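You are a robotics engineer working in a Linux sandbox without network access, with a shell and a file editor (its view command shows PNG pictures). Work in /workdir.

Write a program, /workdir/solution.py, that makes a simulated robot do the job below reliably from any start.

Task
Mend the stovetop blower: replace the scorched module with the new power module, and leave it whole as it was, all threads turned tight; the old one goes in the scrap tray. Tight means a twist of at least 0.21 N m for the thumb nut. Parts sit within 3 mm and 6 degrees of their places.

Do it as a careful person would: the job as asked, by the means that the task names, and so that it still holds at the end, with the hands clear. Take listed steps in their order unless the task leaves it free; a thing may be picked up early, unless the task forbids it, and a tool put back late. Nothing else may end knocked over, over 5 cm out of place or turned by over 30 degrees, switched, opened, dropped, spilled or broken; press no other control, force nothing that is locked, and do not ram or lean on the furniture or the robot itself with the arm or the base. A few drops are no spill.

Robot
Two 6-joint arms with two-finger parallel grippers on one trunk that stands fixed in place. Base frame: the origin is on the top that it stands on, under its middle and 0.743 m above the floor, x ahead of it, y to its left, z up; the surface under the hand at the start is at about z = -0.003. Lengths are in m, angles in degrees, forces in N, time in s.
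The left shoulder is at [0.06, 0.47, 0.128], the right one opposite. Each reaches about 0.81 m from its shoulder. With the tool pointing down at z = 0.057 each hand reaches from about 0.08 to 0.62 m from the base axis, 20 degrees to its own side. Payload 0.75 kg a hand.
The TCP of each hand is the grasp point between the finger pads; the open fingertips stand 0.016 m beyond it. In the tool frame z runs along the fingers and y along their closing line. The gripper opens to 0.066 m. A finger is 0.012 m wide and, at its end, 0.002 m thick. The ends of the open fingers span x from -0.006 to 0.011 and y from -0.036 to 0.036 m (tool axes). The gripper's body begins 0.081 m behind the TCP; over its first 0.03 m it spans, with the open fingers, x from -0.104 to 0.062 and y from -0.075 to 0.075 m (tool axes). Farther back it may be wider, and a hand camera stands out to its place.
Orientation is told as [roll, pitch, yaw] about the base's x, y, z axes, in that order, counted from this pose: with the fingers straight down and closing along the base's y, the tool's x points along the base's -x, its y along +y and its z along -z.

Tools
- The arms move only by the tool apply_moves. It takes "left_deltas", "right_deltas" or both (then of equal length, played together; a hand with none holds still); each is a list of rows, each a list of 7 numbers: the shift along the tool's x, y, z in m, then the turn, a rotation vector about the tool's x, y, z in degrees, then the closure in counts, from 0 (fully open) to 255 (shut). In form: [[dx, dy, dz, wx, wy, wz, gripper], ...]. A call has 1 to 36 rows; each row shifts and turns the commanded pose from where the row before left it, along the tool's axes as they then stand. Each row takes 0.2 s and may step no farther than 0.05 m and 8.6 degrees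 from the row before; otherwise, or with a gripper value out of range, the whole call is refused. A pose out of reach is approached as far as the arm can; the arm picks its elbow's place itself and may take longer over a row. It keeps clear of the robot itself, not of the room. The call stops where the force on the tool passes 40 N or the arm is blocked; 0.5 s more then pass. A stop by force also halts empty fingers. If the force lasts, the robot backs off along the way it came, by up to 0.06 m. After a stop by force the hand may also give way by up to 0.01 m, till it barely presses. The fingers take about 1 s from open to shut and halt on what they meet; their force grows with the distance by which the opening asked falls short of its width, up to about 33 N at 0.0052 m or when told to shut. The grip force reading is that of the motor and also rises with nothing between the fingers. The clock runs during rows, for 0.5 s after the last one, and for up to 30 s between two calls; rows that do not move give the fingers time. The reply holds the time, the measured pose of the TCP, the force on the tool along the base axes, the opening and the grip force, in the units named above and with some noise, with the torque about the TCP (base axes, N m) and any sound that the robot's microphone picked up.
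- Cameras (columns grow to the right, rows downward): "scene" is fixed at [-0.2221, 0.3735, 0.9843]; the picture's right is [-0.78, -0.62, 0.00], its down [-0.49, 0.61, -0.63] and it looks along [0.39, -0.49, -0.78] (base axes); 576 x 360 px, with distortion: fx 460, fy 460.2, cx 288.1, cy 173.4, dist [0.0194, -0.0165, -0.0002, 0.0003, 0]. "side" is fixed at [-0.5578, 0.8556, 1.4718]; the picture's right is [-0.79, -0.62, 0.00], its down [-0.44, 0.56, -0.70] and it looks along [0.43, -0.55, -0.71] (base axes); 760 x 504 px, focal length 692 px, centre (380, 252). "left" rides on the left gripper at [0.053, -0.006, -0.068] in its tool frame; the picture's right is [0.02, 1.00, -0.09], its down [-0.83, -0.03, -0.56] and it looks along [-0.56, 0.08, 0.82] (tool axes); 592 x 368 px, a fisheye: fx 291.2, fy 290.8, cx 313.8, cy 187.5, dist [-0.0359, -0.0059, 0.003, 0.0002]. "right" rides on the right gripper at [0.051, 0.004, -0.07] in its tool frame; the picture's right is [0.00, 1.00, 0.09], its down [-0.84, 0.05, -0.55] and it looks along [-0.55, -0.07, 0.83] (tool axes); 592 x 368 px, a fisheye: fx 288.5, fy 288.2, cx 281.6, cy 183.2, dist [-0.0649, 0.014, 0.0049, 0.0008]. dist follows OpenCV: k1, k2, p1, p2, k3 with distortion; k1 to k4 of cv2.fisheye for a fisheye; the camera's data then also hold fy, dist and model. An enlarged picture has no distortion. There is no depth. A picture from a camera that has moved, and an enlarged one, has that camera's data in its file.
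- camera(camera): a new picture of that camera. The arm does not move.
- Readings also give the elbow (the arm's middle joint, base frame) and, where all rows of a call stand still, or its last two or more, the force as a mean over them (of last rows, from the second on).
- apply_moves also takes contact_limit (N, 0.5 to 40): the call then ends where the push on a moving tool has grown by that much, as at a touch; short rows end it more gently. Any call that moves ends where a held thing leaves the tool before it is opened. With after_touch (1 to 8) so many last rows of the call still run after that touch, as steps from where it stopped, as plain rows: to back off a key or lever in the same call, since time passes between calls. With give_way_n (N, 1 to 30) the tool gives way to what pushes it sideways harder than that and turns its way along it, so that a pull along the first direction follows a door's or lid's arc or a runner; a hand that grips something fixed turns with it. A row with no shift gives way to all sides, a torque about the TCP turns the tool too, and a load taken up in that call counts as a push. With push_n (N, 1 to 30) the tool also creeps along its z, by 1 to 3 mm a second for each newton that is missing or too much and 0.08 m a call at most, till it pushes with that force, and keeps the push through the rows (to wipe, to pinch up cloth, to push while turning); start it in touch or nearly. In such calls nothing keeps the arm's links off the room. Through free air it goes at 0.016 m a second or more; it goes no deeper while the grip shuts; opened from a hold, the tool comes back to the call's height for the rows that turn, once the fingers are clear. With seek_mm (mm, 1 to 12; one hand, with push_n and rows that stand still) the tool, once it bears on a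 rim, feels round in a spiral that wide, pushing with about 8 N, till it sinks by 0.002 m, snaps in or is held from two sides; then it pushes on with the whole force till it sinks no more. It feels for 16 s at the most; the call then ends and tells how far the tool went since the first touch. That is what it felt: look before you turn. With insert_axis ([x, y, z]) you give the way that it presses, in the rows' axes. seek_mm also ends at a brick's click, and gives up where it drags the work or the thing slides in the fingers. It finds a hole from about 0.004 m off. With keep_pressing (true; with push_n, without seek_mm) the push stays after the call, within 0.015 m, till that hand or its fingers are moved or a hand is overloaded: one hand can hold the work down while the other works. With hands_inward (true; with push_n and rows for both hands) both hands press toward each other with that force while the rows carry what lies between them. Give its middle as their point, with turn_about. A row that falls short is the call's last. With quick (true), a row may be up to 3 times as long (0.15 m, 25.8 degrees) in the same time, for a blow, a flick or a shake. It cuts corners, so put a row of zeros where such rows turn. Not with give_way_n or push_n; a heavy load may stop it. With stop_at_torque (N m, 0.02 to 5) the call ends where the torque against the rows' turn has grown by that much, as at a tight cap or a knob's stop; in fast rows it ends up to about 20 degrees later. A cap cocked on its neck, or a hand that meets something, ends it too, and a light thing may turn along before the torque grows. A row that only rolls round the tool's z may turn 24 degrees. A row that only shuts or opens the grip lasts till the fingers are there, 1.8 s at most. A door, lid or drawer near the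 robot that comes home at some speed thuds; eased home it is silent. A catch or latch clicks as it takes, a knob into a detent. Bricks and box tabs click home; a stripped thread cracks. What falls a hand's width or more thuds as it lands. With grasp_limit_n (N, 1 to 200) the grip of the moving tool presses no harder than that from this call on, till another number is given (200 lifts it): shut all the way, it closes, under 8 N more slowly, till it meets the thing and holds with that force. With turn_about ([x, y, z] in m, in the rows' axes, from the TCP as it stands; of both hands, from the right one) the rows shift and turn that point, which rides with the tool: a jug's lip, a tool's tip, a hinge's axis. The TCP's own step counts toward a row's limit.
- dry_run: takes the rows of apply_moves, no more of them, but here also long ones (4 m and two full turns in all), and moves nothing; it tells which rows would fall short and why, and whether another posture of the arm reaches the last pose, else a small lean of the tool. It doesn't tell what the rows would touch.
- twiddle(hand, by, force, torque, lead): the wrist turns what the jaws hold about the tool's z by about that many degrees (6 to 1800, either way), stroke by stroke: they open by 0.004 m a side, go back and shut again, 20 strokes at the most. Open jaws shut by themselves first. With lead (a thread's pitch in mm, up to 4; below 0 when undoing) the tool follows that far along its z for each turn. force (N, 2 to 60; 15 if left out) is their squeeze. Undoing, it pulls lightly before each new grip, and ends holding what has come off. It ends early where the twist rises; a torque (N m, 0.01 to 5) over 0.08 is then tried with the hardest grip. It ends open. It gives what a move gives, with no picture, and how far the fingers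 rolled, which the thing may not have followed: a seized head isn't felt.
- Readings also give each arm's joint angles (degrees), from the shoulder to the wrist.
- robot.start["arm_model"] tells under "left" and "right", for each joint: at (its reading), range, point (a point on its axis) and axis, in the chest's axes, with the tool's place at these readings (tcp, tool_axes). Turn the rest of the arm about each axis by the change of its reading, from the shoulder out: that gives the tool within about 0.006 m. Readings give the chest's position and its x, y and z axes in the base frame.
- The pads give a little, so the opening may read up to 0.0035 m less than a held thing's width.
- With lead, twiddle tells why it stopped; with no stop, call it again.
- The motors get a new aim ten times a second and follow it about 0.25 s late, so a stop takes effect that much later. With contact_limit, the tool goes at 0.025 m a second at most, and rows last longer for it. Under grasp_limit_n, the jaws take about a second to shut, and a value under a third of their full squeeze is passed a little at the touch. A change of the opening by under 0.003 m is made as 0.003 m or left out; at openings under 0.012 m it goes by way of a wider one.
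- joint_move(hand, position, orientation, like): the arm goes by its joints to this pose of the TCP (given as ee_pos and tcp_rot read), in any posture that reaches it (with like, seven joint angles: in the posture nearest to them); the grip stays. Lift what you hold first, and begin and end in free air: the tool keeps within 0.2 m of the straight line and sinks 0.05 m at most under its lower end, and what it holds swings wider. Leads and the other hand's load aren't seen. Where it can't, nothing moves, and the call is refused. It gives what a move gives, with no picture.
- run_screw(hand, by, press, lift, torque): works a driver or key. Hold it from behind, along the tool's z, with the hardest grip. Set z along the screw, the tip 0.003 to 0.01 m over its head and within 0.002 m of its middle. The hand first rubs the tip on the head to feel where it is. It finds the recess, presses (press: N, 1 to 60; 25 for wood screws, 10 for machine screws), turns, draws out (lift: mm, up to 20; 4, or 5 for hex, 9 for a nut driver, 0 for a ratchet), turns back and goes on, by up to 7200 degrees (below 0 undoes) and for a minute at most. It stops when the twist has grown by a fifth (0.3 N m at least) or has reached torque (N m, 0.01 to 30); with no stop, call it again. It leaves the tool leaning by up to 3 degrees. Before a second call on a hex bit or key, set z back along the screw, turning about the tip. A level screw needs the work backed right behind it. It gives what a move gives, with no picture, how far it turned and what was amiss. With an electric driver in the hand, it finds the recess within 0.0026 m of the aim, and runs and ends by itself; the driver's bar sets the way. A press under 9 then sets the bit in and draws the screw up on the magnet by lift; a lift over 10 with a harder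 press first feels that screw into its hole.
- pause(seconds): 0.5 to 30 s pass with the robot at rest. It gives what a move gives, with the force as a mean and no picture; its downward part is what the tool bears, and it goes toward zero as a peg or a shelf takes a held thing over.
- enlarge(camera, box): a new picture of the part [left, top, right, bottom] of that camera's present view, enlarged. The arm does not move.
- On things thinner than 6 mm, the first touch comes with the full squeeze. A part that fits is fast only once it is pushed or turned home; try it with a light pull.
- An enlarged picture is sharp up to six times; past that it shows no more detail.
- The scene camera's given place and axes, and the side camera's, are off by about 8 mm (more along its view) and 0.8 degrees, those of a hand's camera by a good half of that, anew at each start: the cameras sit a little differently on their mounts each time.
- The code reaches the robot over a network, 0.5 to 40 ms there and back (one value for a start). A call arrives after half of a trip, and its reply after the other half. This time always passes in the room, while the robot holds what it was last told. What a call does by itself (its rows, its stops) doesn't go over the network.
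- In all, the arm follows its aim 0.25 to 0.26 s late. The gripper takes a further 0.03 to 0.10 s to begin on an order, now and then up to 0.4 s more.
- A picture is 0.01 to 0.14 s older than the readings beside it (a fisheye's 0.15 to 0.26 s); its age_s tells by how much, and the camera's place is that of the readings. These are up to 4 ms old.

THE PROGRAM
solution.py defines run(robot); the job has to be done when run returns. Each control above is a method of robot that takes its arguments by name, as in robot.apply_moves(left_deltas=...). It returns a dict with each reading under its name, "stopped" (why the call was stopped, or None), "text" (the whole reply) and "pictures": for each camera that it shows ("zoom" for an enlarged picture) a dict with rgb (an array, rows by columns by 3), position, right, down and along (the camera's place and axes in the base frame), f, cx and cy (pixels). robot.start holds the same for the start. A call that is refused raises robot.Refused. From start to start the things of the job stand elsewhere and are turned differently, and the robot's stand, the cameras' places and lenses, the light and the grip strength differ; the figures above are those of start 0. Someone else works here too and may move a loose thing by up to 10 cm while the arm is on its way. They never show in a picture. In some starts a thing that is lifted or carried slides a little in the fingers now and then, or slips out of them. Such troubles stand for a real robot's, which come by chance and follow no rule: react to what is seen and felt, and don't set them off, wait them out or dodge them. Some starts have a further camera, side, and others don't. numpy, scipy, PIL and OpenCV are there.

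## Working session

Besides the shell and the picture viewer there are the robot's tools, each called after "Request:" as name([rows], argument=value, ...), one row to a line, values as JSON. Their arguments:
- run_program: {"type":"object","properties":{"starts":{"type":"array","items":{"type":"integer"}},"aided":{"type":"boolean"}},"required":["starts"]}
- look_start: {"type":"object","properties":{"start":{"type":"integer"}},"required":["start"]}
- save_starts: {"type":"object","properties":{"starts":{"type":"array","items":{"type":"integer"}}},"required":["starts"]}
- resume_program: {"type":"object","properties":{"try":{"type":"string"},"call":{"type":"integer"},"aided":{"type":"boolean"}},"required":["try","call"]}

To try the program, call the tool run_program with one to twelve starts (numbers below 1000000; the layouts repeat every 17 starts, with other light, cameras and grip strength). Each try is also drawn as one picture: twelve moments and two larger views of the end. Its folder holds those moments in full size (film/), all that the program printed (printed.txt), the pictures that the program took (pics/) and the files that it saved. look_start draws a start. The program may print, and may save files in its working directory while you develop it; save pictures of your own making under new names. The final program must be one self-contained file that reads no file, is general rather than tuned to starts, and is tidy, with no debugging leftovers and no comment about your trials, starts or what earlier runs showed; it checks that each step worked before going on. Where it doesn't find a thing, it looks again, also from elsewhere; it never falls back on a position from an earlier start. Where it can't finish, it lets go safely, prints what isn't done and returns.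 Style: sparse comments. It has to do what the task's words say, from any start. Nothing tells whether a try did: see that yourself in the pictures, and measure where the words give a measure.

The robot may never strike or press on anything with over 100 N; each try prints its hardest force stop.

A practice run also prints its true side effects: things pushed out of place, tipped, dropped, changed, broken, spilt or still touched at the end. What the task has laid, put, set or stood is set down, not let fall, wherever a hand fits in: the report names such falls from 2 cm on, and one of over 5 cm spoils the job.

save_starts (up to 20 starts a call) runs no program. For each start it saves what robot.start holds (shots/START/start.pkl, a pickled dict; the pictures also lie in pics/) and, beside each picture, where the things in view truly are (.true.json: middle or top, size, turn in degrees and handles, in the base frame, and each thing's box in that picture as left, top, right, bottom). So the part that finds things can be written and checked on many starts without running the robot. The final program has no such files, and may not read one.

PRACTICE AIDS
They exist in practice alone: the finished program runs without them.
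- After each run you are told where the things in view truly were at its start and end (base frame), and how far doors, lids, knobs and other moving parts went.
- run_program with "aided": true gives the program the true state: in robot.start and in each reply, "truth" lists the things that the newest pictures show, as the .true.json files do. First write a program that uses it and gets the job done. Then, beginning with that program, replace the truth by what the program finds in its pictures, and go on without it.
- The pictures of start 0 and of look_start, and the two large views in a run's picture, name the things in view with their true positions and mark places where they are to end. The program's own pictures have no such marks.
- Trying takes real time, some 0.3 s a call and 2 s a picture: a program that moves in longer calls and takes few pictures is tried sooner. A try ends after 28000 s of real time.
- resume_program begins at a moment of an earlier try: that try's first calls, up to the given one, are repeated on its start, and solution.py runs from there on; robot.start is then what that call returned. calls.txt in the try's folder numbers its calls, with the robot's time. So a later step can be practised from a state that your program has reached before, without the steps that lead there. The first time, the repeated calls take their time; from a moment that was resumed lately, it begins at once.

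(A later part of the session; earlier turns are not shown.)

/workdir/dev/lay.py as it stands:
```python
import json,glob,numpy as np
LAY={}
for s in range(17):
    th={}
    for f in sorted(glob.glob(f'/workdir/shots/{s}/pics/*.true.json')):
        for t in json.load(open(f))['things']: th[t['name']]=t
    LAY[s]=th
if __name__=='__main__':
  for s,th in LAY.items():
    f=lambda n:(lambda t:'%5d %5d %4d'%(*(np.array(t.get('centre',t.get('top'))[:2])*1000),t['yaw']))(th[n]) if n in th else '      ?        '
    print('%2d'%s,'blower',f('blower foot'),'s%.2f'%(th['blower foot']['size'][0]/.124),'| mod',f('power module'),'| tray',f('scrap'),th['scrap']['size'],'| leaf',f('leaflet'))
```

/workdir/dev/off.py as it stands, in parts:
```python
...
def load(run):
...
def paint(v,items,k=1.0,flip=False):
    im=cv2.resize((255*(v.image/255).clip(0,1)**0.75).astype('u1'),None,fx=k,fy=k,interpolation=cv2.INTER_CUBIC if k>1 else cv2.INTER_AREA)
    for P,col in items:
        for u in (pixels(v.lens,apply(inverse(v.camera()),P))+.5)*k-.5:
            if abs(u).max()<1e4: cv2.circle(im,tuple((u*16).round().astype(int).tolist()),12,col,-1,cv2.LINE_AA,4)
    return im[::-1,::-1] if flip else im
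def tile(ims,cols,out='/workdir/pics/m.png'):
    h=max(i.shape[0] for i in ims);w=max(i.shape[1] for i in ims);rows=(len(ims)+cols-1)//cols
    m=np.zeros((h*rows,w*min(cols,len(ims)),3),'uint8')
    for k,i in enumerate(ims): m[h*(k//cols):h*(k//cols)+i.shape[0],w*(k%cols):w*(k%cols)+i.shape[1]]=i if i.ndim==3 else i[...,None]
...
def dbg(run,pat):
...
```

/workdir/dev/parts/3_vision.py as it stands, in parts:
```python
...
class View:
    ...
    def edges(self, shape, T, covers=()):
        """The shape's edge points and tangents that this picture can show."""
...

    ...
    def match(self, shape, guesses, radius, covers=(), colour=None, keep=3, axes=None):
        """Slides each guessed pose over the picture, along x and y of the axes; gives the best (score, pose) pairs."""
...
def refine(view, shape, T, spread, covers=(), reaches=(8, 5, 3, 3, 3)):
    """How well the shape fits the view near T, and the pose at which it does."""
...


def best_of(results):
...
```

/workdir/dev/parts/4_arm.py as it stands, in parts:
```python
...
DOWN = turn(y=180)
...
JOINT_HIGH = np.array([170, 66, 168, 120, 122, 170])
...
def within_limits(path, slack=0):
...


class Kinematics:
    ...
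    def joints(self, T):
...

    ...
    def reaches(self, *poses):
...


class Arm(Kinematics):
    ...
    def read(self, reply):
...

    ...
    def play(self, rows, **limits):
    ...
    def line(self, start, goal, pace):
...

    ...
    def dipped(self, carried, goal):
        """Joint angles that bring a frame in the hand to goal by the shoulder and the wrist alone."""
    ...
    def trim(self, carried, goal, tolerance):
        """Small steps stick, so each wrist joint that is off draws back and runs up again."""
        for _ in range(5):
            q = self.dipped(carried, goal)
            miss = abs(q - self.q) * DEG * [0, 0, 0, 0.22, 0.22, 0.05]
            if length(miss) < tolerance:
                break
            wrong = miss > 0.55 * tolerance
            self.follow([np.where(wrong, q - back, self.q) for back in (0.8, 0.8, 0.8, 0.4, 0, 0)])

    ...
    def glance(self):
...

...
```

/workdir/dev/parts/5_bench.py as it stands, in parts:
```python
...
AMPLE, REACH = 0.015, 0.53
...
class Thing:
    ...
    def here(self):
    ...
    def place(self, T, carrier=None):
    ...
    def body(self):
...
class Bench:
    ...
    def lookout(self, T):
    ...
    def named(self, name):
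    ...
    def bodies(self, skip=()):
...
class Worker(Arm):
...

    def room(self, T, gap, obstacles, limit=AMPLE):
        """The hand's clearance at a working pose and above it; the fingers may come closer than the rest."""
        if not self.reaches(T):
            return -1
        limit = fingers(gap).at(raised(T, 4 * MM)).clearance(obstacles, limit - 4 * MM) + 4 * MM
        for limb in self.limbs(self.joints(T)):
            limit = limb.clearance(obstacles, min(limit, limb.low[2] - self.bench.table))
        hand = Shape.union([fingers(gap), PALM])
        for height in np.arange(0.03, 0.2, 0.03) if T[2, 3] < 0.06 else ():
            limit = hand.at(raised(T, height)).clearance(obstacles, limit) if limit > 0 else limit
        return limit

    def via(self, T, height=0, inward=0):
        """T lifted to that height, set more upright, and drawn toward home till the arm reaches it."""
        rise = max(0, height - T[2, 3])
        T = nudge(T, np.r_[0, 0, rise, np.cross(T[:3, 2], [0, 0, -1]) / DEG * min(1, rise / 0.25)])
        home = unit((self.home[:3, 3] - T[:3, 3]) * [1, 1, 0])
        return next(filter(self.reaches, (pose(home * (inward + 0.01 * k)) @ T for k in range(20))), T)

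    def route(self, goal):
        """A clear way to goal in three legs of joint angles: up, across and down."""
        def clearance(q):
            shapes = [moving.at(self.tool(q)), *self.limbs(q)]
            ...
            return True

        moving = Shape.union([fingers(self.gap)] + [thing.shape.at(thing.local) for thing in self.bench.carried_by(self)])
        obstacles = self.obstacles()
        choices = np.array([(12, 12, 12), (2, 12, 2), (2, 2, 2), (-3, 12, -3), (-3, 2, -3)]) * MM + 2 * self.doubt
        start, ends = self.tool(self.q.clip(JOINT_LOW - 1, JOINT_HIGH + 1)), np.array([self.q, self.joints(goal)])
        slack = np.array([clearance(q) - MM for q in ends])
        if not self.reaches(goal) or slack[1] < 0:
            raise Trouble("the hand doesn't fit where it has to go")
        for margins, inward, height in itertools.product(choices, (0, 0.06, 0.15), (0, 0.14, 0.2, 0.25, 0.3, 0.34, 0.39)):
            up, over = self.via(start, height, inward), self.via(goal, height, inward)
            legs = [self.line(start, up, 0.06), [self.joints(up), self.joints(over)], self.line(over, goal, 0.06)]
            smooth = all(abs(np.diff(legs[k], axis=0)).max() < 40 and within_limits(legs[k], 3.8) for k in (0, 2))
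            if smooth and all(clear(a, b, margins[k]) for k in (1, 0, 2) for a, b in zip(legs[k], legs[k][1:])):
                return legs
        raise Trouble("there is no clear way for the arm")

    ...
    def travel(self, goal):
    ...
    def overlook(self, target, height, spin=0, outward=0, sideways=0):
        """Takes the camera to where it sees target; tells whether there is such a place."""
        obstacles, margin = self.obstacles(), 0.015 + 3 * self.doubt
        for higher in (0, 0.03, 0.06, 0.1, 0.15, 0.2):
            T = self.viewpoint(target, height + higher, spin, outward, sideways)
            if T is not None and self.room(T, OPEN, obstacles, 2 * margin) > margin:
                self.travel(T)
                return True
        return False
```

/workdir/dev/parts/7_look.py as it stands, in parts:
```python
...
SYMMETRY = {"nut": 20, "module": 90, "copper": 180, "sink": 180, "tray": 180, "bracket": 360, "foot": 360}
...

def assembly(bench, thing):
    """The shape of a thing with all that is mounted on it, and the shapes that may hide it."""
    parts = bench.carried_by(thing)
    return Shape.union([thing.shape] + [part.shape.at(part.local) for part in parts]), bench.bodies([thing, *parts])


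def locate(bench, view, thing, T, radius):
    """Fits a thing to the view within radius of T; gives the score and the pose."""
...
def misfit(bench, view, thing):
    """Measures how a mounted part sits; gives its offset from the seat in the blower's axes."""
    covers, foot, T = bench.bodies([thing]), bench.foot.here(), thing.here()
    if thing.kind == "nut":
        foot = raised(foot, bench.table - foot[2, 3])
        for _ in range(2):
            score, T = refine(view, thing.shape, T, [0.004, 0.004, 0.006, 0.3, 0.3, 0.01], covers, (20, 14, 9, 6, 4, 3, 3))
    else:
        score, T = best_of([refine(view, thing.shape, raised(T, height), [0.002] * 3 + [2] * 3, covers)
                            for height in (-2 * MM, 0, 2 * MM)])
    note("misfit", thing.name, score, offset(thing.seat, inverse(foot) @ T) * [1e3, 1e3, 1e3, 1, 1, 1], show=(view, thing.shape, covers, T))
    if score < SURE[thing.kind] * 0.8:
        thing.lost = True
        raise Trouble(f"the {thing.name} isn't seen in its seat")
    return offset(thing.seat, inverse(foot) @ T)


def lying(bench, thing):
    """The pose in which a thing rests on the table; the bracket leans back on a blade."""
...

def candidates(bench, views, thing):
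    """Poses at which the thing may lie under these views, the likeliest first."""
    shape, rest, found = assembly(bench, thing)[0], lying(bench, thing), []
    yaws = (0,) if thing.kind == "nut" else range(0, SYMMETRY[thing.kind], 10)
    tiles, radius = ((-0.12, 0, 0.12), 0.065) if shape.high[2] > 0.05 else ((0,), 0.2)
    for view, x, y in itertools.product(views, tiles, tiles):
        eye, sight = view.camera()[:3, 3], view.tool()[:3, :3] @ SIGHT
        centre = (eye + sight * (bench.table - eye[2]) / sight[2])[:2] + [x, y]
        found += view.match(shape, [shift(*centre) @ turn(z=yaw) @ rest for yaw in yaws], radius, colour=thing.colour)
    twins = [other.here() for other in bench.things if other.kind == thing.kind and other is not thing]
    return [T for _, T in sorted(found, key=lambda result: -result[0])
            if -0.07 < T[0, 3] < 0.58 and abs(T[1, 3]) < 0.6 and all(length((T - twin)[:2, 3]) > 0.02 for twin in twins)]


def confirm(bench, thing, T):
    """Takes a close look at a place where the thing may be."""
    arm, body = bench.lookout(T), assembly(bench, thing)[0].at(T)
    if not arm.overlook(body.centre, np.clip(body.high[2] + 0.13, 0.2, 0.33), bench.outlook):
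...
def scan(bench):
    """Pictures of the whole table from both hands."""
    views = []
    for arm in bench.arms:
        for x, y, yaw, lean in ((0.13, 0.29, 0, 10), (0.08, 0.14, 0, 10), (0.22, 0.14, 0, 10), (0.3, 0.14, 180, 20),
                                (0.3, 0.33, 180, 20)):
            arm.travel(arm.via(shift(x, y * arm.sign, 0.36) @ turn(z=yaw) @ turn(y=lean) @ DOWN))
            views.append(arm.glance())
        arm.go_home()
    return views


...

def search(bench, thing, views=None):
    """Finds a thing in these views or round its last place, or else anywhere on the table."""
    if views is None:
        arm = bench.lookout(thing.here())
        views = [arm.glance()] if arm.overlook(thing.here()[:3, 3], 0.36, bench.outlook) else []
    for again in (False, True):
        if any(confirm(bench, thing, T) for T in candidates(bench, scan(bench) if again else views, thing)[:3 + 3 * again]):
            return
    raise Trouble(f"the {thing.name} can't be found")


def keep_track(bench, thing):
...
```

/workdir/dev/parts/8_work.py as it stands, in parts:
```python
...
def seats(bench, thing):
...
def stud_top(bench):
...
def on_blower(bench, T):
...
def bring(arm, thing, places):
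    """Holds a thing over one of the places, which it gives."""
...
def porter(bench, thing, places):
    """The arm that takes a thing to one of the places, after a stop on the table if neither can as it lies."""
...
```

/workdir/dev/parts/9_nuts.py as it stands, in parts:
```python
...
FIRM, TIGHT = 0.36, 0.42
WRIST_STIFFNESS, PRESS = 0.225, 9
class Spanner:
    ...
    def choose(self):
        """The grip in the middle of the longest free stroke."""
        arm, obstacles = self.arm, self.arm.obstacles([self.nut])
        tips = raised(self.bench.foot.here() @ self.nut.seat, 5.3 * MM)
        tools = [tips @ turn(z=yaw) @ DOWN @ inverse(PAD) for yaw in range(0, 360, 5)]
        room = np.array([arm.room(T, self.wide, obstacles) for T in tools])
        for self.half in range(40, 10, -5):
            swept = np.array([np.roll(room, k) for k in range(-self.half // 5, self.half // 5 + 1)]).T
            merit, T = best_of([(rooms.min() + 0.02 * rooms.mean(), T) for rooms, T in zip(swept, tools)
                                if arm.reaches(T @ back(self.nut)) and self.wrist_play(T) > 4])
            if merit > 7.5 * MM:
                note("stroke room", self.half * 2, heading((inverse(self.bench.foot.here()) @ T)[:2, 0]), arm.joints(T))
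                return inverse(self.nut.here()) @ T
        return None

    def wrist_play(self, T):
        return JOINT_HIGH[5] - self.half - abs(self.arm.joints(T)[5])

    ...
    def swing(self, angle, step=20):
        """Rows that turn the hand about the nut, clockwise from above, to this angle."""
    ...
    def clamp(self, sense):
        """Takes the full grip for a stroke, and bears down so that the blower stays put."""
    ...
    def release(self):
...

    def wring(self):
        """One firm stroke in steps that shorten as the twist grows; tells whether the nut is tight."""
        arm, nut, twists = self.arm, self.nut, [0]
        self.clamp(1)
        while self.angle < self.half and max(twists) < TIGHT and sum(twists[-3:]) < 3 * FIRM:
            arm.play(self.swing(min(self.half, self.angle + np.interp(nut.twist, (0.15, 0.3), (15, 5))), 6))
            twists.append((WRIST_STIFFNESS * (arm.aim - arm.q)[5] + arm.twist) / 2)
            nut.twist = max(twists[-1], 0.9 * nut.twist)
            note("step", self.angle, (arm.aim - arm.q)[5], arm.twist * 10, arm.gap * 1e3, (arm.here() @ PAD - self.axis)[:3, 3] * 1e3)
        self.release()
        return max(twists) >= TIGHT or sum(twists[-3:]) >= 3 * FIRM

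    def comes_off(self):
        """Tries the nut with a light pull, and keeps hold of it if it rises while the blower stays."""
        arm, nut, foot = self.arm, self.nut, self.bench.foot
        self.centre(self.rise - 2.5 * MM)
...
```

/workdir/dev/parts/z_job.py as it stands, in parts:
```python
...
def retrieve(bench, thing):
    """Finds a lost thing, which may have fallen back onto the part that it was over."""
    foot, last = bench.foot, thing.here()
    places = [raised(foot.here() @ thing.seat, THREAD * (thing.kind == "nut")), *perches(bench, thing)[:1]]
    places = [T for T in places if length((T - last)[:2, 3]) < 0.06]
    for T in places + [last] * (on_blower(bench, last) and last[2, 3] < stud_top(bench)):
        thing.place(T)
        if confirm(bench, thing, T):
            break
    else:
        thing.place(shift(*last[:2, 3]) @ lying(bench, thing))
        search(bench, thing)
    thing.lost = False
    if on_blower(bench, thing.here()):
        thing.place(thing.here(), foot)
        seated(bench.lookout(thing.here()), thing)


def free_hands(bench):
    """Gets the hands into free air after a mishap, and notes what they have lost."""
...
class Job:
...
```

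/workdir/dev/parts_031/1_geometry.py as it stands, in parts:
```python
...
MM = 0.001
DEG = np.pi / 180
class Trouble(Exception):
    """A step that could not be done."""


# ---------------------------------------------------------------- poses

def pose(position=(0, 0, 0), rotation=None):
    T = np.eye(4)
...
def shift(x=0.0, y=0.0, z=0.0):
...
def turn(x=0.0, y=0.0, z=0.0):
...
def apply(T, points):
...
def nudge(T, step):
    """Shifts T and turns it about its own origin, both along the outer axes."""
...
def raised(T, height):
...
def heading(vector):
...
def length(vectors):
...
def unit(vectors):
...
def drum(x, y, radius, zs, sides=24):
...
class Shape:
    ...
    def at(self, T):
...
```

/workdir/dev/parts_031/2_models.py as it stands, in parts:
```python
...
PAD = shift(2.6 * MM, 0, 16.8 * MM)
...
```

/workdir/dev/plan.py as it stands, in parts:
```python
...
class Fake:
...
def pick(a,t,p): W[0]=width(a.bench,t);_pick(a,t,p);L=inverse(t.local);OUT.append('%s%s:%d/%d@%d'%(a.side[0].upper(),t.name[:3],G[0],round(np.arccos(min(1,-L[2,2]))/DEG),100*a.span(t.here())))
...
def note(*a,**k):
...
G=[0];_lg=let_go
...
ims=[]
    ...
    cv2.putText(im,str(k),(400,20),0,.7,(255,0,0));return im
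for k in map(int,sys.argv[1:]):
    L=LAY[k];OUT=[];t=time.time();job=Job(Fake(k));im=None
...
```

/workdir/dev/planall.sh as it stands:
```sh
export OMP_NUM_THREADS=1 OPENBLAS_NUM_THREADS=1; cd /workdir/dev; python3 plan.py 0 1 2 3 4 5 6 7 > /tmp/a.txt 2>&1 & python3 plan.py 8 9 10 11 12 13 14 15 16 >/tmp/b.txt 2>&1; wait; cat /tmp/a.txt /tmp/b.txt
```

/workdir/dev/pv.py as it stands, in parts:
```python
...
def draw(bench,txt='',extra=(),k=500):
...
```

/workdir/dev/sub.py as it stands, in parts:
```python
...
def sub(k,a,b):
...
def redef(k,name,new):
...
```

View /workdir/pics/m.png

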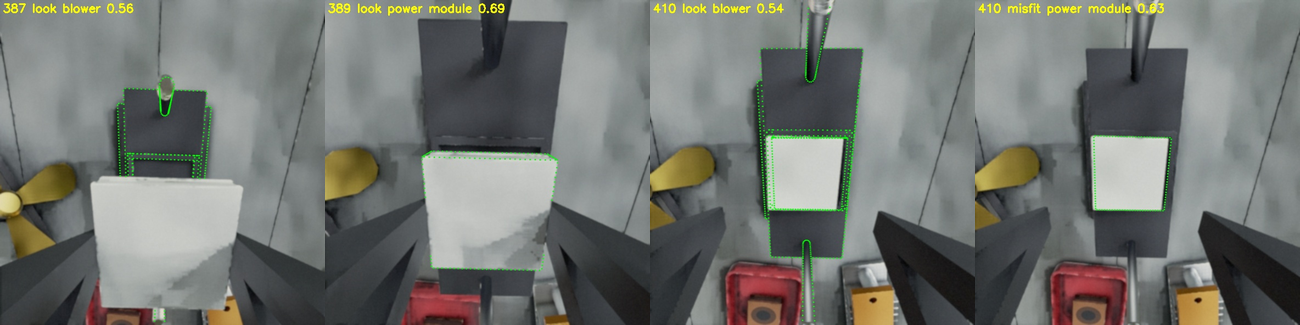

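```bash
cd /workdir/dev && cat pv.py | head -20; cat > t10.py <<'P'
exec(open('off.py').read())
import traceback
for n,J,_ in dbg('032_start133','0299_look'):
    b=J.bench;a=b.arms[0];print(a.q.round(),a.here().round(3),a.gap)
    try: a.route(a.home)
    except Trouble as e:
        tb=e.__traceback__
        while tb.tb_next: tb=tb.tb_next
        F=tb.tb_frame.f_locals;print(F['slack'])
        for inw in(0,.06,.15):
          for h in(.14,.3):
            up=a.via(F['start'],h,inw);L=a.line(F['start'],up,.02);print(inw,h,up[:3,3].round(2),[round(1e3*F['clearance'](x)) for x in L],L[-1].round(),within_limits(L,3.8))
P
python3 t10.py
```

```text
exec(open('off.py').read())
from lay import LAY
def draw(bench,txt='',extra=(),k=500):
    im=np.full((int(.72*k),int(1.15*k),3),255,'u1')
    def P(c): return (np.c_[.575*k-c[:,1]*k,.62*k-c[:,0]*k]).astype('i4')
    for col,bs in (((0,0,0),bench.bodies()),((255,0,0),extra)):
      for b in bs:
        for _,c in b.solids: cv2.polylines(im,[cv2.convexHull(P(c))],True,col)
    cv2.putText(im,txt,(int(k*.9),20),0,.6,(0,0,255));return im
def true_leaf(k):
    t=LAY[k%17]['leaflet'];w,d,h=[1e3*v for v in t['size'][:3]] if len(t['size'])>2 else [1e3*t['size'][0],1e3*t['size'][1],280]
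    return Shape.build([block((-w/2,w/2),(-d/2,d/2),(0,5))]).at(tpose(t))
[-69.  57.  27.  -4.  94. 169.] [[ 0.494 -0.869 -0.005  0.259]
 [-0.869 -0.494 -0.009 -0.078]
 [ 0.005  0.008 -1.     0.071]
 [ 0.     0.     0.     1.   ]] 0.0554
[0.01637963 0.049     ]
0 0.14 [ 0.26 -0.08  0.14] [17, 18, 16, 16, 20] [-69.  58.  11.  -4. 108. 169.] False
0 0.3 [ 0.26 -0.08  0.3 ] [17, 18, 15, 16, 22, 25, 29, 33, 36, 45, 50, 50, 50] [-69.  46.  11.  -4. 121. 169.] False
0.06 0.14 [ 0.26 -0.08  0.14] [17, 18, 16, 16, 20] [-69.  58.  11.  -4. 108. 169.] False
0.06 0.3 [ 0.26 -0.08  0.3 ] [17, 18, 15, 16, 22, 25, 29, 33, 36, 45, 50, 50, 50] [-69.  46.  11.  -4. 121. 169.] False
0.15 0.14 [0.25 0.24 0.14] [17, 4, -10, -15, -20, -25, -26, -22, -18, -14, -9, -5, -1, 3, 7, 11, 15, 19] [ -48.   -9.  116.   -4.   70. -170.] False
0.15 0.3 [0.25 0.25 0.3 ] [17, 6, -4, -6, -9, -9, -6, 2, 9, 17, 24, 32, 39, 47, 50, 50, 50, 50, 50, 50, 50, 50] [ -47.  -11.   88.   -4.  101. -169.] False
```

```bash
cd /workdir/dev && cat > e5.py <<'P'
from sub import *
redef(5,'via','''    def via(self, T, height=0, inward=0):
        """T lifted to that height, set more upright, and drawn toward home till the arm reaches it."""
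        def drawn(step):
            return nudge(T, np.r_[step, 0, 0, heading(radial + step) - heading(radial)])

        rise, radial = max(0, height - T[2, 3]), T[:3, 3] - self.shoulder
        T = nudge(T, np.r_[0, 0, rise, np.cross(T[:3, 2], [0, 0, -1]) / DEG * min(1, rise / 0.25)])
        home = unit((self.home[:3, 3] - T[:3, 3]) * [1, 1, 0])
        return next(filter(self.reaches, (drawn(home * (inward + 0.01 * k)) for k in range(20))), T)
''')
sub('z','[last] * (on_blower(bench, last) and last[2, 3] < stud_top(bench))','[last] * int(on_blower(bench, last) and last[2, 3] < stud_top(bench))')
sub(4,'''        for _ in range(5):
            q = self.dipped(carried, goal)
            miss = abs(q - self.q) * DEG * [0, 0, 0, 0.22, 0.22, 0.05]
            if length(miss) < tolerance:
                break
            wrong = miss > 0.55 * tolerance
''','''        for allowed in tolerance + np.array([0, 0, 0, 0.1, 0.2, 0.3, 0.5, 0.7, 1]) * MM:
            q = self.dipped(carried, goal)
            miss = abs(q - self.q) * DEG * [0, 0, 0, 0.22, 0.22, 0.05]
            if length(miss) < allowed:
                break
            wrong = miss > 0.55 * allowed
''')
sub(7,'''        score, T = best_of([refine(view, thing.shape, raised(T, height), [0.002] * 3 + [2] * 3, covers)
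                            for height in (-2 * MM, 0, 2 * MM)])
''','''        guesses = [raised(T, height) for height in (-2 * MM, 0, 2 * MM)]
        if thing.kind == "module":
            guesses = [G for _, G in view.match(thing.shape, guesses, 0.015, covers, thing.colour, keep=2)]
        score, T = best_of([refine(view, thing.shape, G, [0.002] * 3 + [2] * 3, covers) for G in guesses])
''')
sub(7,'''            arm.travel(arm.via(shift(x, y * arm.sign, 0.36) @ turn(z=yaw) @ turn(y=lean) @ DOWN))
            views.append(arm.glance())
''','''            with contextlib.suppress(NoWay):
                arm.travel(arm.via(shift(x, y * arm.sign, 0.36) @ turn(z=yaw) @ turn(y=lean) @ DOWN))
                views.append(arm.glance())
''')
sub(1,'''    """A step that could not be done."""
''','''    """A step that could not be done."""


class NoWay(Trouble):
    """A move for which there is no room."""
''')
sub(5,'''raise Trouble("the hand doesn't fit''','''raise NoWay("the hand doesn't fit''')
sub(5,'''raise Trouble("there is no clear''','''raise NoWay("there is no clear''')
sub(5,'''                self.travel(T)
                return True
''','''                with contextlib.suppress(NoWay):
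                    self.travel(T)
                    return True
''')
redef(7,'search','''def search(bench, thing, views=None):
    """Finds a thing in these views or round its last place, or else anywhere on the table."""
    def found(views, tries):
        return any(confirm(bench, thing, T) for T in candidates(bench, views, thing)[:tries])

    if not views:
        arm, spot = bench.lookout(thing.here()), thing.here()[:3, 3]
        views = [arm.glance() for spin in (0, 110, -110) if arm.overlook(spot, 0.36, bench.outlook + spin)]
    if not found(views, 3) and not found(scan(bench), 6):
        raise Trouble(f"the {thing.name} can't be found")
''')
sub(7,'''    twins = [other.here() for other in bench.things if other.kind == thing.kind and other is not thing]
    return [T for _, T in sorted(found, key=lambda result: -result[0])
            if -0.07 < T[0, 3] < 0.58 and abs(T[1, 3]) < 0.6 and all(length((T - twin)[:2, 3]) > 0.02 for twin in twins)]
''','''    twins = [other.here() for other in bench.things if other.kind == thing.kind and other is not thing]
    poses = []
    for _, T in sorted(found, key=lambda result: -result[0]):
        nearby = [sum(length((T - other)[:3, 3]) < 0.02 for other in others) for others in (twins, poses)]
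        if -0.07 < T[0, 3] < 0.58 and abs(T[1, 3]) < 0.6 and nearby[0] == 0 and nearby[1] < 2:
            poses.append(T)
    return poses
''')
# strokes
sub(5,'''    def room(self, T, gap, obstacles, limit=AMPLE):''','''    def room(self, T, gap, obstacles, limit=AMPLE, slack=0):''')
sub(5,'''        if not self.reaches(T):
            return -1
        limit = fingers''','''        if not within_limits([self.joints(T)], slack):
            return -1
        limit = fingers''')
sub(9,'''arm.room(T, self.wide, obstacles) for T in tools])
        for self.half in range(40, 10, -5):
''','''arm.room(T, self.wide, obstacles, slack=4) for T in tools])
        for self.half, needed in ((40, 7.5), (35, 7.5), (30, 7.5), (25, 7.5), (20, 7.5), (20, 5.5), (15, 5.5)):
''')
sub(9,'''self.wrist_play(T) > 4])
            if merit > 7.5 * MM:''','''self.wrist_play(T) > 1])
            if merit > needed * MM:''')
sub(9,'return JOINT_HIGH[5] - self.half','return JOINT_HIGH[5] + 4 - self.half')
redef(9,'wring','''    def wring(self):
        """One firm stroke in steps that shorten as the twist grows; tells whether the nut is tight."""
        arm, nut, twists, tight = self.arm, self.nut, [], False
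        self.clamp(1)
        flats = arm.gap
        while self.angle < self.half and not tight:
            arm.play(self.swing(min(self.half, self.angle + np.interp(nut.twist, (0.15, 0.3), (15, 5))), 6))
            twists.append((WRIST_STIFFNESS * (arm.aim - arm.q)[5] + arm.twist) / 2)
            nut.twist, flats = max(twists[-1], 0.9 * nut.twist), min(flats, arm.gap)
            rolled = arm.gap > flats + MM and max(twists) >= FIRM
            tight = rolled or max(twists) >= TIGHT or sum(twists[-3:]) >= 3 * FIRM
            note("step", self.angle, (arm.aim - arm.q)[5], arm.twist * 10, arm.gap * 1e3, (arm.here() @ PAD - self.axis)[:3, 3] * 1e3)
        self.release()
        return tight
''')
P
python3 e5.py; cd ..; ./tw '032_start1[23][0-35789]' | python3 -c "
import sys,re
for b in sys.stdin.read().split('##')[1:]:
    L=[l.strip() for l in b.strip().split('\n')];print(L[0],len(L)-1,' | '.join(re.sub(r'<.*?>','/',l) for l in L[-4:])[-330:])"
```

```text
120 5 / 6 7 8 1 5 3 / 6 2 4 5 7 9 / 8 6 6 13 17 22 / =s0 | / 10 15 11 / 14 17 17 / 20 26 27 29 / 18 6 28 28 30 33 27 / 40 36 37 / =f1 | / 18 18 47 / =s2 | / 11 39 41 44 / =f2
121 9 / 50 / =s2 | / 23 25 30 33 33 / 34 38 44 / =f1 | / 4 19 62 / =s2 | / 47 / =f2
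122 7 / 3 6 / 6 6 / 4 6 / 8 3 / 9 4 / 7 5 / 8 9 / =s0 | / 8 7 12 / 12 13 15 / 13 17 15 / 20 11 16 15 / 27 27 31 32 31 32 / =f0 | / 47 / =s2 | / 42 44 / =f2
125 0 125
127 7 / 5 5 8 10 8 6 / 6 8 10 7 9 8 / 7 3 6 10 13 15 / =s0 | / 6 12 10 12 / 11 11 14 17 / 17 20 23 25 30 28 / 9 26 32 34 36 39 (-2,0,-2°) / =f1 | / 7 50 / =s2 | / 41 36 35 / =f2
128 5 / 7 6 5 3 10 4 / 5 4 7 6 5 6 / 5 5 4 4 7 5 / =s0 | / 7 8 3 4 / 2 5 5 4 / 7 18 25 29 / 27 34 47 / =f1 | / 27 26 35 37 39 / =s2 | / 12 6 20 57 / =f2
129 8 / 7 7 11 / 8 11 7 / 5 13 8 / 19 21 29 24 / 29 26 34 27 37 31 25 / =f0 | / 22 20 23 29 32 33 36 39 / =s1 | / 10 9 41 49 (-5,-4,-6°) / =f2 | / 11 8 -3 32 36 38 40 (4,0,-5°) / =s2
131 7 / 3 7 6 7 2 1 / 2 3 8 12 14 16 / 12 22 23 28 36 39 34 (1,0,-3°) / =s1 | / 21 21 13 18 13 / 22 23 22 24 23 / 20 27 26 24 29 26 19 / 30 29 34 33 36 33 35 37 39 (-1,3,-3°) / =f1 | / 6 3 35 47 (0,-2,-4°) / =s2 | / 39 36 38 (-2,6,-6°) / =f2
133 11 / -2 4 4 5 8 7 / 4 6 9 19 21 26 / 20 1 24 38 38 47 / =s1 | / 11 15 15 16 / 24 21 27 27 26 25 / 30 34 34 34 31 38 28 31 27 35 / 39 39 43 (-1,4,-3°) / =f1 | / 45 / =s2 | / 19 43 / =f2
135 8 / 9 13 18 18 / 21 24 34 37 36 37 (-2,2,-4°) / =f1 | / 16 18 12 4 18 13 / 19 22 24 21 31 28 30 30 25 25 / 7 30 34 34 36 35 38 / =s1 | / 48 / =f2 | / 38 41 40 / =s2
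```

```bash
cd /workdir/dev && bash planall.sh | sed 's/[LR][a-z]*:[0-9/]*@[0-9]*//g;s/>[0-9]*//g' | tr -s ' ' | paste - - - | cut -c1-250; python3 - <<'P'
s=open('plan.py').read()
i=s.index('for k in map(int,sys.argv[1:])')
s=s[:i]+'''
import copy,random,collections
from pv import draw as pdraw
for k in map(int,sys.argv[1:]):
    L=LAY[k];OUT=[];job=Job(Fake(k));R=random.Random(k);res=[]
    while job.steps:
        st=job.steps.pop(0)[1:]
        if st[0] is put_on and st[1].kind!='copper':
            for rep in range(8 if st[1].kind in('nut','module') else 3):
                b,t=copy.deepcopy((job.bench,st[1]));T=t.here()
                for _ in range(200):
                    a=R.random()*6.283;d=R.uniform(.04,.1);G=nudge(T,[d*np.cos(a),d*np.sin(a),0,0,0,R.uniform(-30,30)])
                    if G[0,3]>-.03 and t.shape.at(G).clearance(b.bodies([t]),.02)>.012: break
                else: continue
                t.place(G);err=[]
                for tr in range(3):
                    try:
                        if tr: free_hands(b)
                        a=porter(b,t,seats(b,t))
                        if t.carrier is not a: pick(a,t,seats(b,t))
                        bring(a,t,seats(b,t));break
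                    except Trouble as e: err.append(str(e)[4:24])
                res.append(t.name[0] if not err else '[%s%d %s %s]'%(t.name[0],len(err),err[0],(G[:2,3]*100).round().astype(int)))
                if len(err)==3: ims.append(pdraw(b,'%d %s'%(k,t.name[0]),[t.shape.at(G)],330))
        st[0](job.bench,st[1])
    print(k,''.join(res),flush=True)
if ims: tile(ims[:12],4,'/workdir/pics/m%s.png'%sys.argv[1])
'''
open('plan2.py','w').write(s)
P
export OMP_NUM_THREADS=1 OPENBLAS_NUM_THREADS=1; (timeout 450 python3 plan2.py 0 1 2 3 4 5 6 7 > /tmp/a.txt 2>&1 & timeout 450 python3 plan2.py 8 9 10 11 12 13 14 15 16 >/tmp/b.txt 2>&1; wait); cat /tmp/a.txt /tmp/b.txt | cut -c1-600
```

```text
0 10 left10 right10 s50 s80 s80 s50	1 11 right10 left10 s40 s80 s80 s40	2 9 right10 left10 s40 s80 s80 s40
3 10 left10 right10 s40 s40 s40 s40	4 11 right10 left10 s50 s80 s80 s50	5 10 left9 right10 s60 s40 s40 s60
6 10 left10 right10 s40 s80 s80 s40	7 10 left9 right10 s40 s40 s40 s40	8 10 right10 left10 s60 s80 s80 s60
9 10 right10 left10 s50 s80 s80 s50	10 14 left10 right9 s40 s80 s80 s40	11 10 right10 left10 s50 s80 s80 s50
12 10 right10 left10 s50 s80 s80 s50	13 12 left10 right9 s50 s40 s40 s50	14 11 left9 right9 s50 s80 s80 s50
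15 11 right10 left10 s50 s80 s80 s50	16 15 right10 left10 s50 s80 s80 s50	
Traceback (most recent call last):
  File "/workdir/dev/plan2.py", line 60, in <module>
    a=porter(b,t,seats(b,t))
  File "/workdir/dev/parts/8_work.py", line 233, in porter
    if can_carry(arm, thing, places):
       ~~~~~~~~~^^^^^^^^^^^^^^^^^^^^
  File "/workdir/dev/parts/8_work.py", line 226, in can_carry
    return best_grip(arm, thing, places)[0] > 4 * MM
           ~~~~~~~~~^^^^^^^^^^^^^^^^^^^^
  File "/workdir/dev/parts/8_work.py", line 114, in best_grip
    room = room_at(arm, thing, thing.here(), grip, obstacles) if AMPLE - cost > best[0] else -1
           ~~~~~~~^^^^^^^^^^^^^^^^^^^^^^^^^^^^^^^^^^^^^^^^^^^
  File "/workdir/dev/parts/8_work.py", line 97, in room_at
    room = arm.room(tool, opening(arm.bench, thing), obstacles)
  File "/workdir/dev/parts/5_bench.py", line 86, in room
    limit = fingers(gap).at(raised(T, 4 * MM)).clearance(obstacles, limit - 4 * MM) + 4 * MM
            ~~~~~~~~~~~~~~~^^^^^^^^^^^^^^^^^^^
  File "/workdir/dev/parts/1_geometry.py", line 128, in at
    back = inverse(T)
  File "/workdir/dev/parts/1_geometry.py", line 43, in inverse
    return np.linalg.inv(T)
           ~~~~~~~~~~~~~^^^
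numpy.linalg.LinAlgError: Singular matrix
Traceback (most recent call last):
  File "/workdir/dev/plan2.py", line 60, in <module>
    a=porter(b,t,seats(b,t))
  File "/workdir/dev/parts/8_work.py", line 233, in porter
    if can_carry(arm, thing, places):
       ~~~~~~~~~^^^^^^^^^^^^^^^^^^^^
  File "/workdir/dev/parts/8_work.py", line 226, in can_carry
    return best_grip(arm, thing, places)[0] > 4 * MM
           ~~~~~~~~~^^^^^^^^^^^^^^^^^^^^
  File "/workdir/dev/parts/8_work.py", line 114, in best_grip
    room = room_at(arm, thing, thing.here(), grip, obstacles) if AMPLE - cost > best[0] else -1
           ~~~~~~~^^^^^^^^^^^^^^^^^^^^^^^^^^^^^^^^^^^^^^^^^^^
  File "/workdir/dev/parts/8_work.py", line 97, in room_at
    room = arm.room(tool, opening(arm.bench, thing), obstacles)
  File "/workdir/dev/parts/5_bench.py", line 86, in room
    limit = fingers(gap).at(raised(T, 4 * MM)).clearance(obstacles, limit - 4 * MM) + 4 * MM
            ~~~~~~~~~~~~~~~^^^^^^^^^^^^^^^^^^^
  File "/workdir/dev/parts/1_geometry.py", line 128, in at
    back = inverse(T)
  File "/workdir/dev/parts/1_geometry.py", line 43, in inverse
    return np.linalg.inv(T)
           ~~~~~~~~~~~~~^^^
numpy.linalg.LinAlgError: Singular matrix
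```

```bash
cd /workdir/dev && python3 - <<'P'
import re
s=open('plan2.py').read();i=s.index('import copy,random');s=s[:i]+re.sub(r'\bG\b','Q',s[i:]);open('plan2.py','w').write(s)
P
cat > plan2.sh <<'P'
export OMP_NUM_THREADS=1 OPENBLAS_NUM_THREADS=1; cd /workdir/dev; (timeout 560 python3 plan2.py 0 1 2 3 4 5 6 7 > /tmp/a.txt 2>&1 & timeout 560 python3 plan2.py 8 9 10 11 12 13 14 15 16 >/tmp/b.txt 2>&1; wait); tail -qn 10 /tmp/a.txt /tmp/b.txt | cut -c1-500
P
bash plan2.sh
```

```text
0 pp[p3 hand can't get at th [  2 -10]]ppppphhhmmmssssssssffffffff
1 pppppppphhhm[m3 hand can't get at th [12 -7]][m3 hand can't get at th [ 12 -12]]ssssssssffffffff
2 pppppppphhhmmmssssssssffffffff
3 pppppppphhhm[m3 hand can't get at th [19 27]]mssssssssffffffff
4 pppppppphhhm[m3 hand can't get at th [ 34 -19]]mssssssssffffffff
5 pppppppphhhmmmssssssssfffffff[f3 hand can't get at th [27 17]]
6 pppppppphhh[m3 hand can't get at th [13  8]]mmsssssss[s3 hand can't get at th [27 -6]]ffffffff
7 pppppppphhhmmmsss[s3 hand can't get at th [18 10]]ssssffffffff
8 pppppppphhhmmmssssssssffffffff
9 pppppppphhh[m3 hand can't get at th [  4 -27]][m3 hand can't get at th [  5 -27]][m3 hand can't get at th [  2 -27]]ssssssssffffffff
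10 pppppppphhhmmmssssssssffffffff
11 pppppppphhhmmmssssssss[f3 hand can't get at th [ 12 -23]]fffffff
12 pppppppphhhmmmssssssssffffffff
13 pppppppphhhmmmssssssssffffffff
14 pppppppphhh[m3 hand can't get at th [ 8 30]][m3 hand can't get at th [ 9 30]][m3 hand can't get at th [14 31]]s[s3 hand can't get at th [ 6 25]][s3 hand can't get at th [ 6 28]]sss[s3 hand can't get at th [ 3 21]]sffffffff
```

```bash
cd /workdir/dev && sed -i 's/^                t.place(Q);err=\[\]/                t.place(Q);err=[];keep=copy.deepcopy((b,t))/; s/^                if len(err)==3: ims.append.*/                if len(err)==3: pickle.dump(keep,open("hard\/%d_%s%d.pkl"%(k,t.name[0],rep),"wb"))/' plan2.py && mkdir -p hard && export OMP_NUM_THREADS=1 OPENBLAS_NUM_THREADS=1; (timeout 560 python3 plan2.py 0 1 3 4 5 15 > /tmp/a.txt 2>&1 & timeout 560 python3 plan2.py 6 7 9 11 14 16 >/tmp/b.txt 2>&1; wait); tail -qn 1 /tmp/a.txt /tmp/b.txt; cat > t11.py <<'P'
exec(open('off.py').read())
from pv import draw
ims=[]
for f in sorted(glob.glob('hard/*')):
    b,t=pickle.load(open(f,'rb'));ims.append(draw(b,'',[t.body()],330)[:, 20:-20].copy());cv2.putText(ims[-1],f[5:-4],(230,20),0,.6,(0,0,255))
tile(ims,5)
P
python3 t11.py
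```

```text
15 pppppppphhh[m3 hand can't get at th [ 10 -11]]mmssssssssffffffff
16 pppppppph[h3 hand can't get at th [12 -7]]hmmmssssssssffffffffTraceback (most recent call last):
  File "/workdir/dev/t11.py", line 5, in <module>
    b,t=pickle.load(open(f,'rb'));ims.append(draw(b,'',[t.body()],330)[:, 20:-20].copy());cv2.putText(ims[-1],f[5:-4],(230,20),0,.6,(0,0,255))
        ~~~~~~~~~~~^^^^^^^^^^^^^^
AttributeError: Can't get attribute 'Fake' on <module '__main__' from '/workdir/dev/t11.py'>
```

View /workdir/pics/m.png

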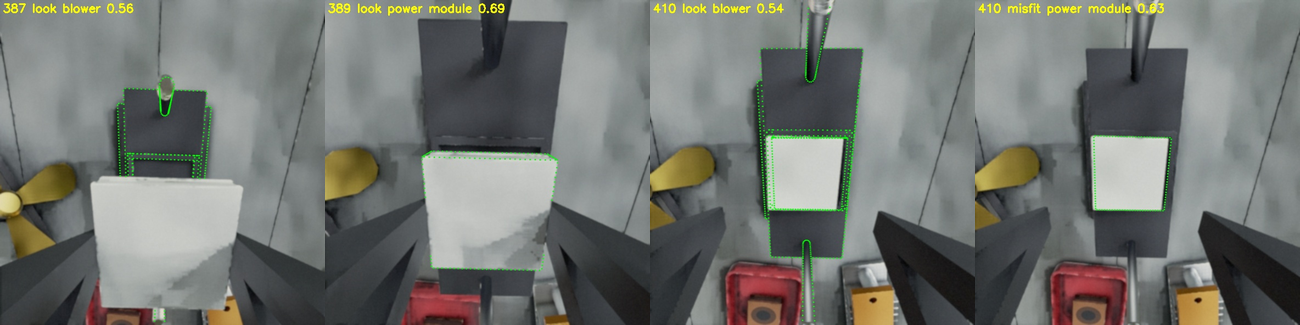

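```bash
cd /workdir/dev && cp -r parts parts_032b && cat > e6.py <<'P'
from sub import *
sub(7,'''

def assembly(bench, thing):''','''
# other ways in which a part may lie (degrees about its x), each with the point to grip (mm),
# the hand's turns, and the angle at which to let it go so that it settles further on
Tumble = namedtuple("Tumble", "angle pivot spins release")
TUMBLES = {"nut": [Tumble(90, (0, 0, 9), (90, 270), 15), Tumble(180, (0, 0, 7.5), (90, 270), 102)],
           "bracket": [Tumble(-90, (0, -46, 24.5), (90, 270), -43), Tumble(85, (0, 0, 24.5), (90, 270), 5)],
           "sink": [Tumble(90, (0, 12, 19), (0, 180), 50), Tumble(180, (0, 0, 10), (0, 180), 125)],
           "copper": [Tumble(90, (0, 14, 4), (0, 180), 55)],
           "module": [Tumble(90, (0, 0, 6), (90, 270), 25)]}


def assembly(bench, thing):''')
redef(7,'lying','''def lying(bench, thing, angle=None):
    """The pose in which a thing rests on the table; as a rule the bracket leans back on a blade."""
    T = turn(x=angle or (-43 if thing.kind == "bracket" else 0))
    return raised(T, bench.table - apply(T, thing.shape.corners)[:, 2].min())


def tumble_of(thing, T):
    return next((tumble for tumble in TUMBLES.get(thing.kind, ()) if (T @ turn(x=-tumble.angle))[2, 2] > 0.92), None)
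''')
sub(7,'''def candidates(bench, views, thing):''','''def candidates(bench, views, thing, angles):''')
sub(7,'''    shape, rest, found = assembly(bench, thing)[0], lying(bench, thing), []
    yaws = (0,) if thing.kind == "nut" else range(0, SYMMETRY[thing.kind], 10)
''','''    shape, found = assembly(bench, thing)[0], []
''')
sub(7,'''    for view, x, y in itertools.product(views, tiles, tiles):
''','''    for view, angle, x, y in itertools.product(views, angles, tiles, tiles):
        rest, yaws = lying(bench, thing, angle), range(0, 360 if angle % 180 else SYMMETRY[thing.kind], 10)
''')
redef(7,'search','''def search(bench, thing, views=None):
    """Finds a thing in these views or round its last place, or else anywhere on the table."""
    def found(views, tries):
        return any(confirm(bench, thing, T) for angles in ([0], [tumble.angle for tumble in TUMBLES.get(thing.kind, ())])
                   for T in candidates(bench, views, thing, angles)[:tries])

    if not views:
        arm, spot = bench.lookout(thing.here()), thing.here()[:3, 3]
        views = [arm.glance() for spin in (0, 110, -110) if arm.overlook(spot, 0.36, bench.outlook + spin)]
    if not found(views, 3) and not found(scan(bench), 6):
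        raise Trouble(f"the {thing.name} can't be found")
''')
sub(7,'def lying(bench, thing, angle=None):','def lying(bench, thing, angle=0):')
P
python3 e6.py; cat > t12.py <<'P'
exec(open('off.py').read())
def both(b,v,t,T):
    o=[]
    for a in(0,180):
        s,F=locate(b,v,t,shift(*T[:2,3])@lying(b,t,a),.01 if o else .04);T=F;o.append(s)
    return '%.2f/%.2f'%tuple(o)
out=[]
for n,J,(V,name,tr) in dbg('031_*','*_fall'):
    b=J.bench;t=b.named(name)
    if len(V)<2 or tr['foot_top_z'][0]>.03 or tr['foot_top_z'][0]<-.1 or V[0] is None: continue
    if t.colour=='dark' or t.kind=='copper': t.colour='warm'
    c=np.array(tr['centre'])
    if t.kind=='nut' and tr['tilt'] in(0,180): out.append('t%d '%tr['tilt']+' '.join(both(b,v,t,pose(c)) for v in V[1:]))
    if tr['tilt']<5 and t.kind!='bracket' and 'scor' not in name: continue
    t0=time.time();r=[]
    for A in ([0],[x.angle for x in TUMBLES[t.kind]]):
        for T in candidates(b,V[:1],t,A)[:3]:
            d=length((t.shape.at(T).centre-c)[:2])*1e3
            if d<45:
                s,F=locate(b,V[1],t,T,.04);r.append('%d:%.2f>%d'%(round(heading(T[2,2:0:-1])),s,heading(F[2,2:0:-1])))
            else: r.append('far')
        r.append('|')
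    print(n[:-5],name,'t',tr['tilt'],*r,int(time.time()-t0),'s')
print(sorted(out))
P
python3 t12.py
```

```text
1:0475 second nut t 180 0:0.54>0 0:0.55>0 far | far 180:0.62>-179 far | 1 s
10:0231 first nut t 180 0:0.59>0 0:0.59>0 | 180:0.66>179 180:0.66>179 far | 1 s
10:0355 second nut t 180 0:0.60>0 | 180:0.66>179 | 1 s
10:0377 motor bracket t 0 -43:0.28>-44 -43:0.27>-53 -43:0.24>-44 | -90:0.34>-85 -90:0.40>-89 -90:0.39>-90 | 9 s
10:0399 heat sink t 110 far far | far far | 1 s
10:0449 copper plate t 90 far far far | far far | 0 s
10:0476 scorched module t 0 far far far | far far | 0 s
12:0291 motor bracket t 0 -43:0.30>-47 -43:0.30>-47 -43:0.21>-46 | -90:0.48>-91 -90:0.40>-89 -90:0.43>-92 | 9 s
4:0157 first nut t 90 far far | far far far | 0 s
8:0316 motor bracket t 48 -43:0.46>-42 -43:0.46>-42 far | -90:0.26>-90 -90:0.24>-93 far | 8 s
8:0421 heat sink t 90 0:0.30>0 0:0.30>0 far | far far | 2 s
8:0472 scorched module t 0 far far far | far far far | 0 s
8:0498 scorched module t 0 far far far | far far far | 0 s
8:0522 scorched module t 0 far far far | far far far | 0 s
8:0548 scorched module t 0 far far | far far far | 0 s
['t0 0.00/0.00 0.00/0.00', 't0 0.60/0.42 0.65/0.43', 't0 0.60/0.47 0.58/0.42', 't0 0.61/0.44 0.67/0.46', 't0 0.62/0.43 0.65/0.44', 't0 0.62/0.45 0.62/0.47', 't0 0.62/0.46 0.56/0.44', 't0 0.63/0.44 0.64/0.44', 't0 0.63/0.44 0.68/0.45', 't0 0.63/0.44 0.68/0.45', 't0 0.63/0.45 0.64/0.45', 't0 0.63/0.48 0.58/0.43', 't0 0.63/0.51 0.49/0.38', 't0 0.65/0.45 0.62/0.44', 't0 0.65/0.47 0.64/0.48', 't0 0.66/0.45 0.64/0.42', 't180 0.54/0.63 0.53/0.62', 't180 0.58/0.66 0.59/0.70', 't180 0.60/0.66 0.57/0.65']
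```

```bash
cd /workdir/dev && cat > t13.py <<'P'
exec(open('off.py').read())
ims=[];z=[]
for n,J,(V,name,tr) in dbg('031_*','*_fall'):
    b=J.bench;t=b.named(name);c=np.array(tr['centre'])
    if t.colour=='dark' or t.kind=='copper': t.colour='warm'
    if n[:-5] in('10:0449','10:0476','4:0157','8:0421','8:0472','8:0522'):
        A=[0] if 'scor' in name else [90];C=candidates(b,V[:1],t,A)[:3]
        ring=c+drum(0,0,.04,[0],60)
        ims.append(paint(V[0],[(ring,(0,255,255))]+[(t.shape.at(T).edges[::2,:3],(0,255,0)) for T in C],.7))
    if n[:-5] in('10:0377','12:0291','8:0316'):
        s,F=best_of([locate(b,V[1],t,T,.04) for T in candidates(b,V[:1],t,[0 if n[0]=='8' else -90])[:3]])
        z.append(paint(V[1],[(apply(F,V[1].edges(t.shape,F)[:,:3]),(0,255,0))],.7)[:258])
tile(ims+z,3)
P
python3 t13.py
```

```text
(no output)
```

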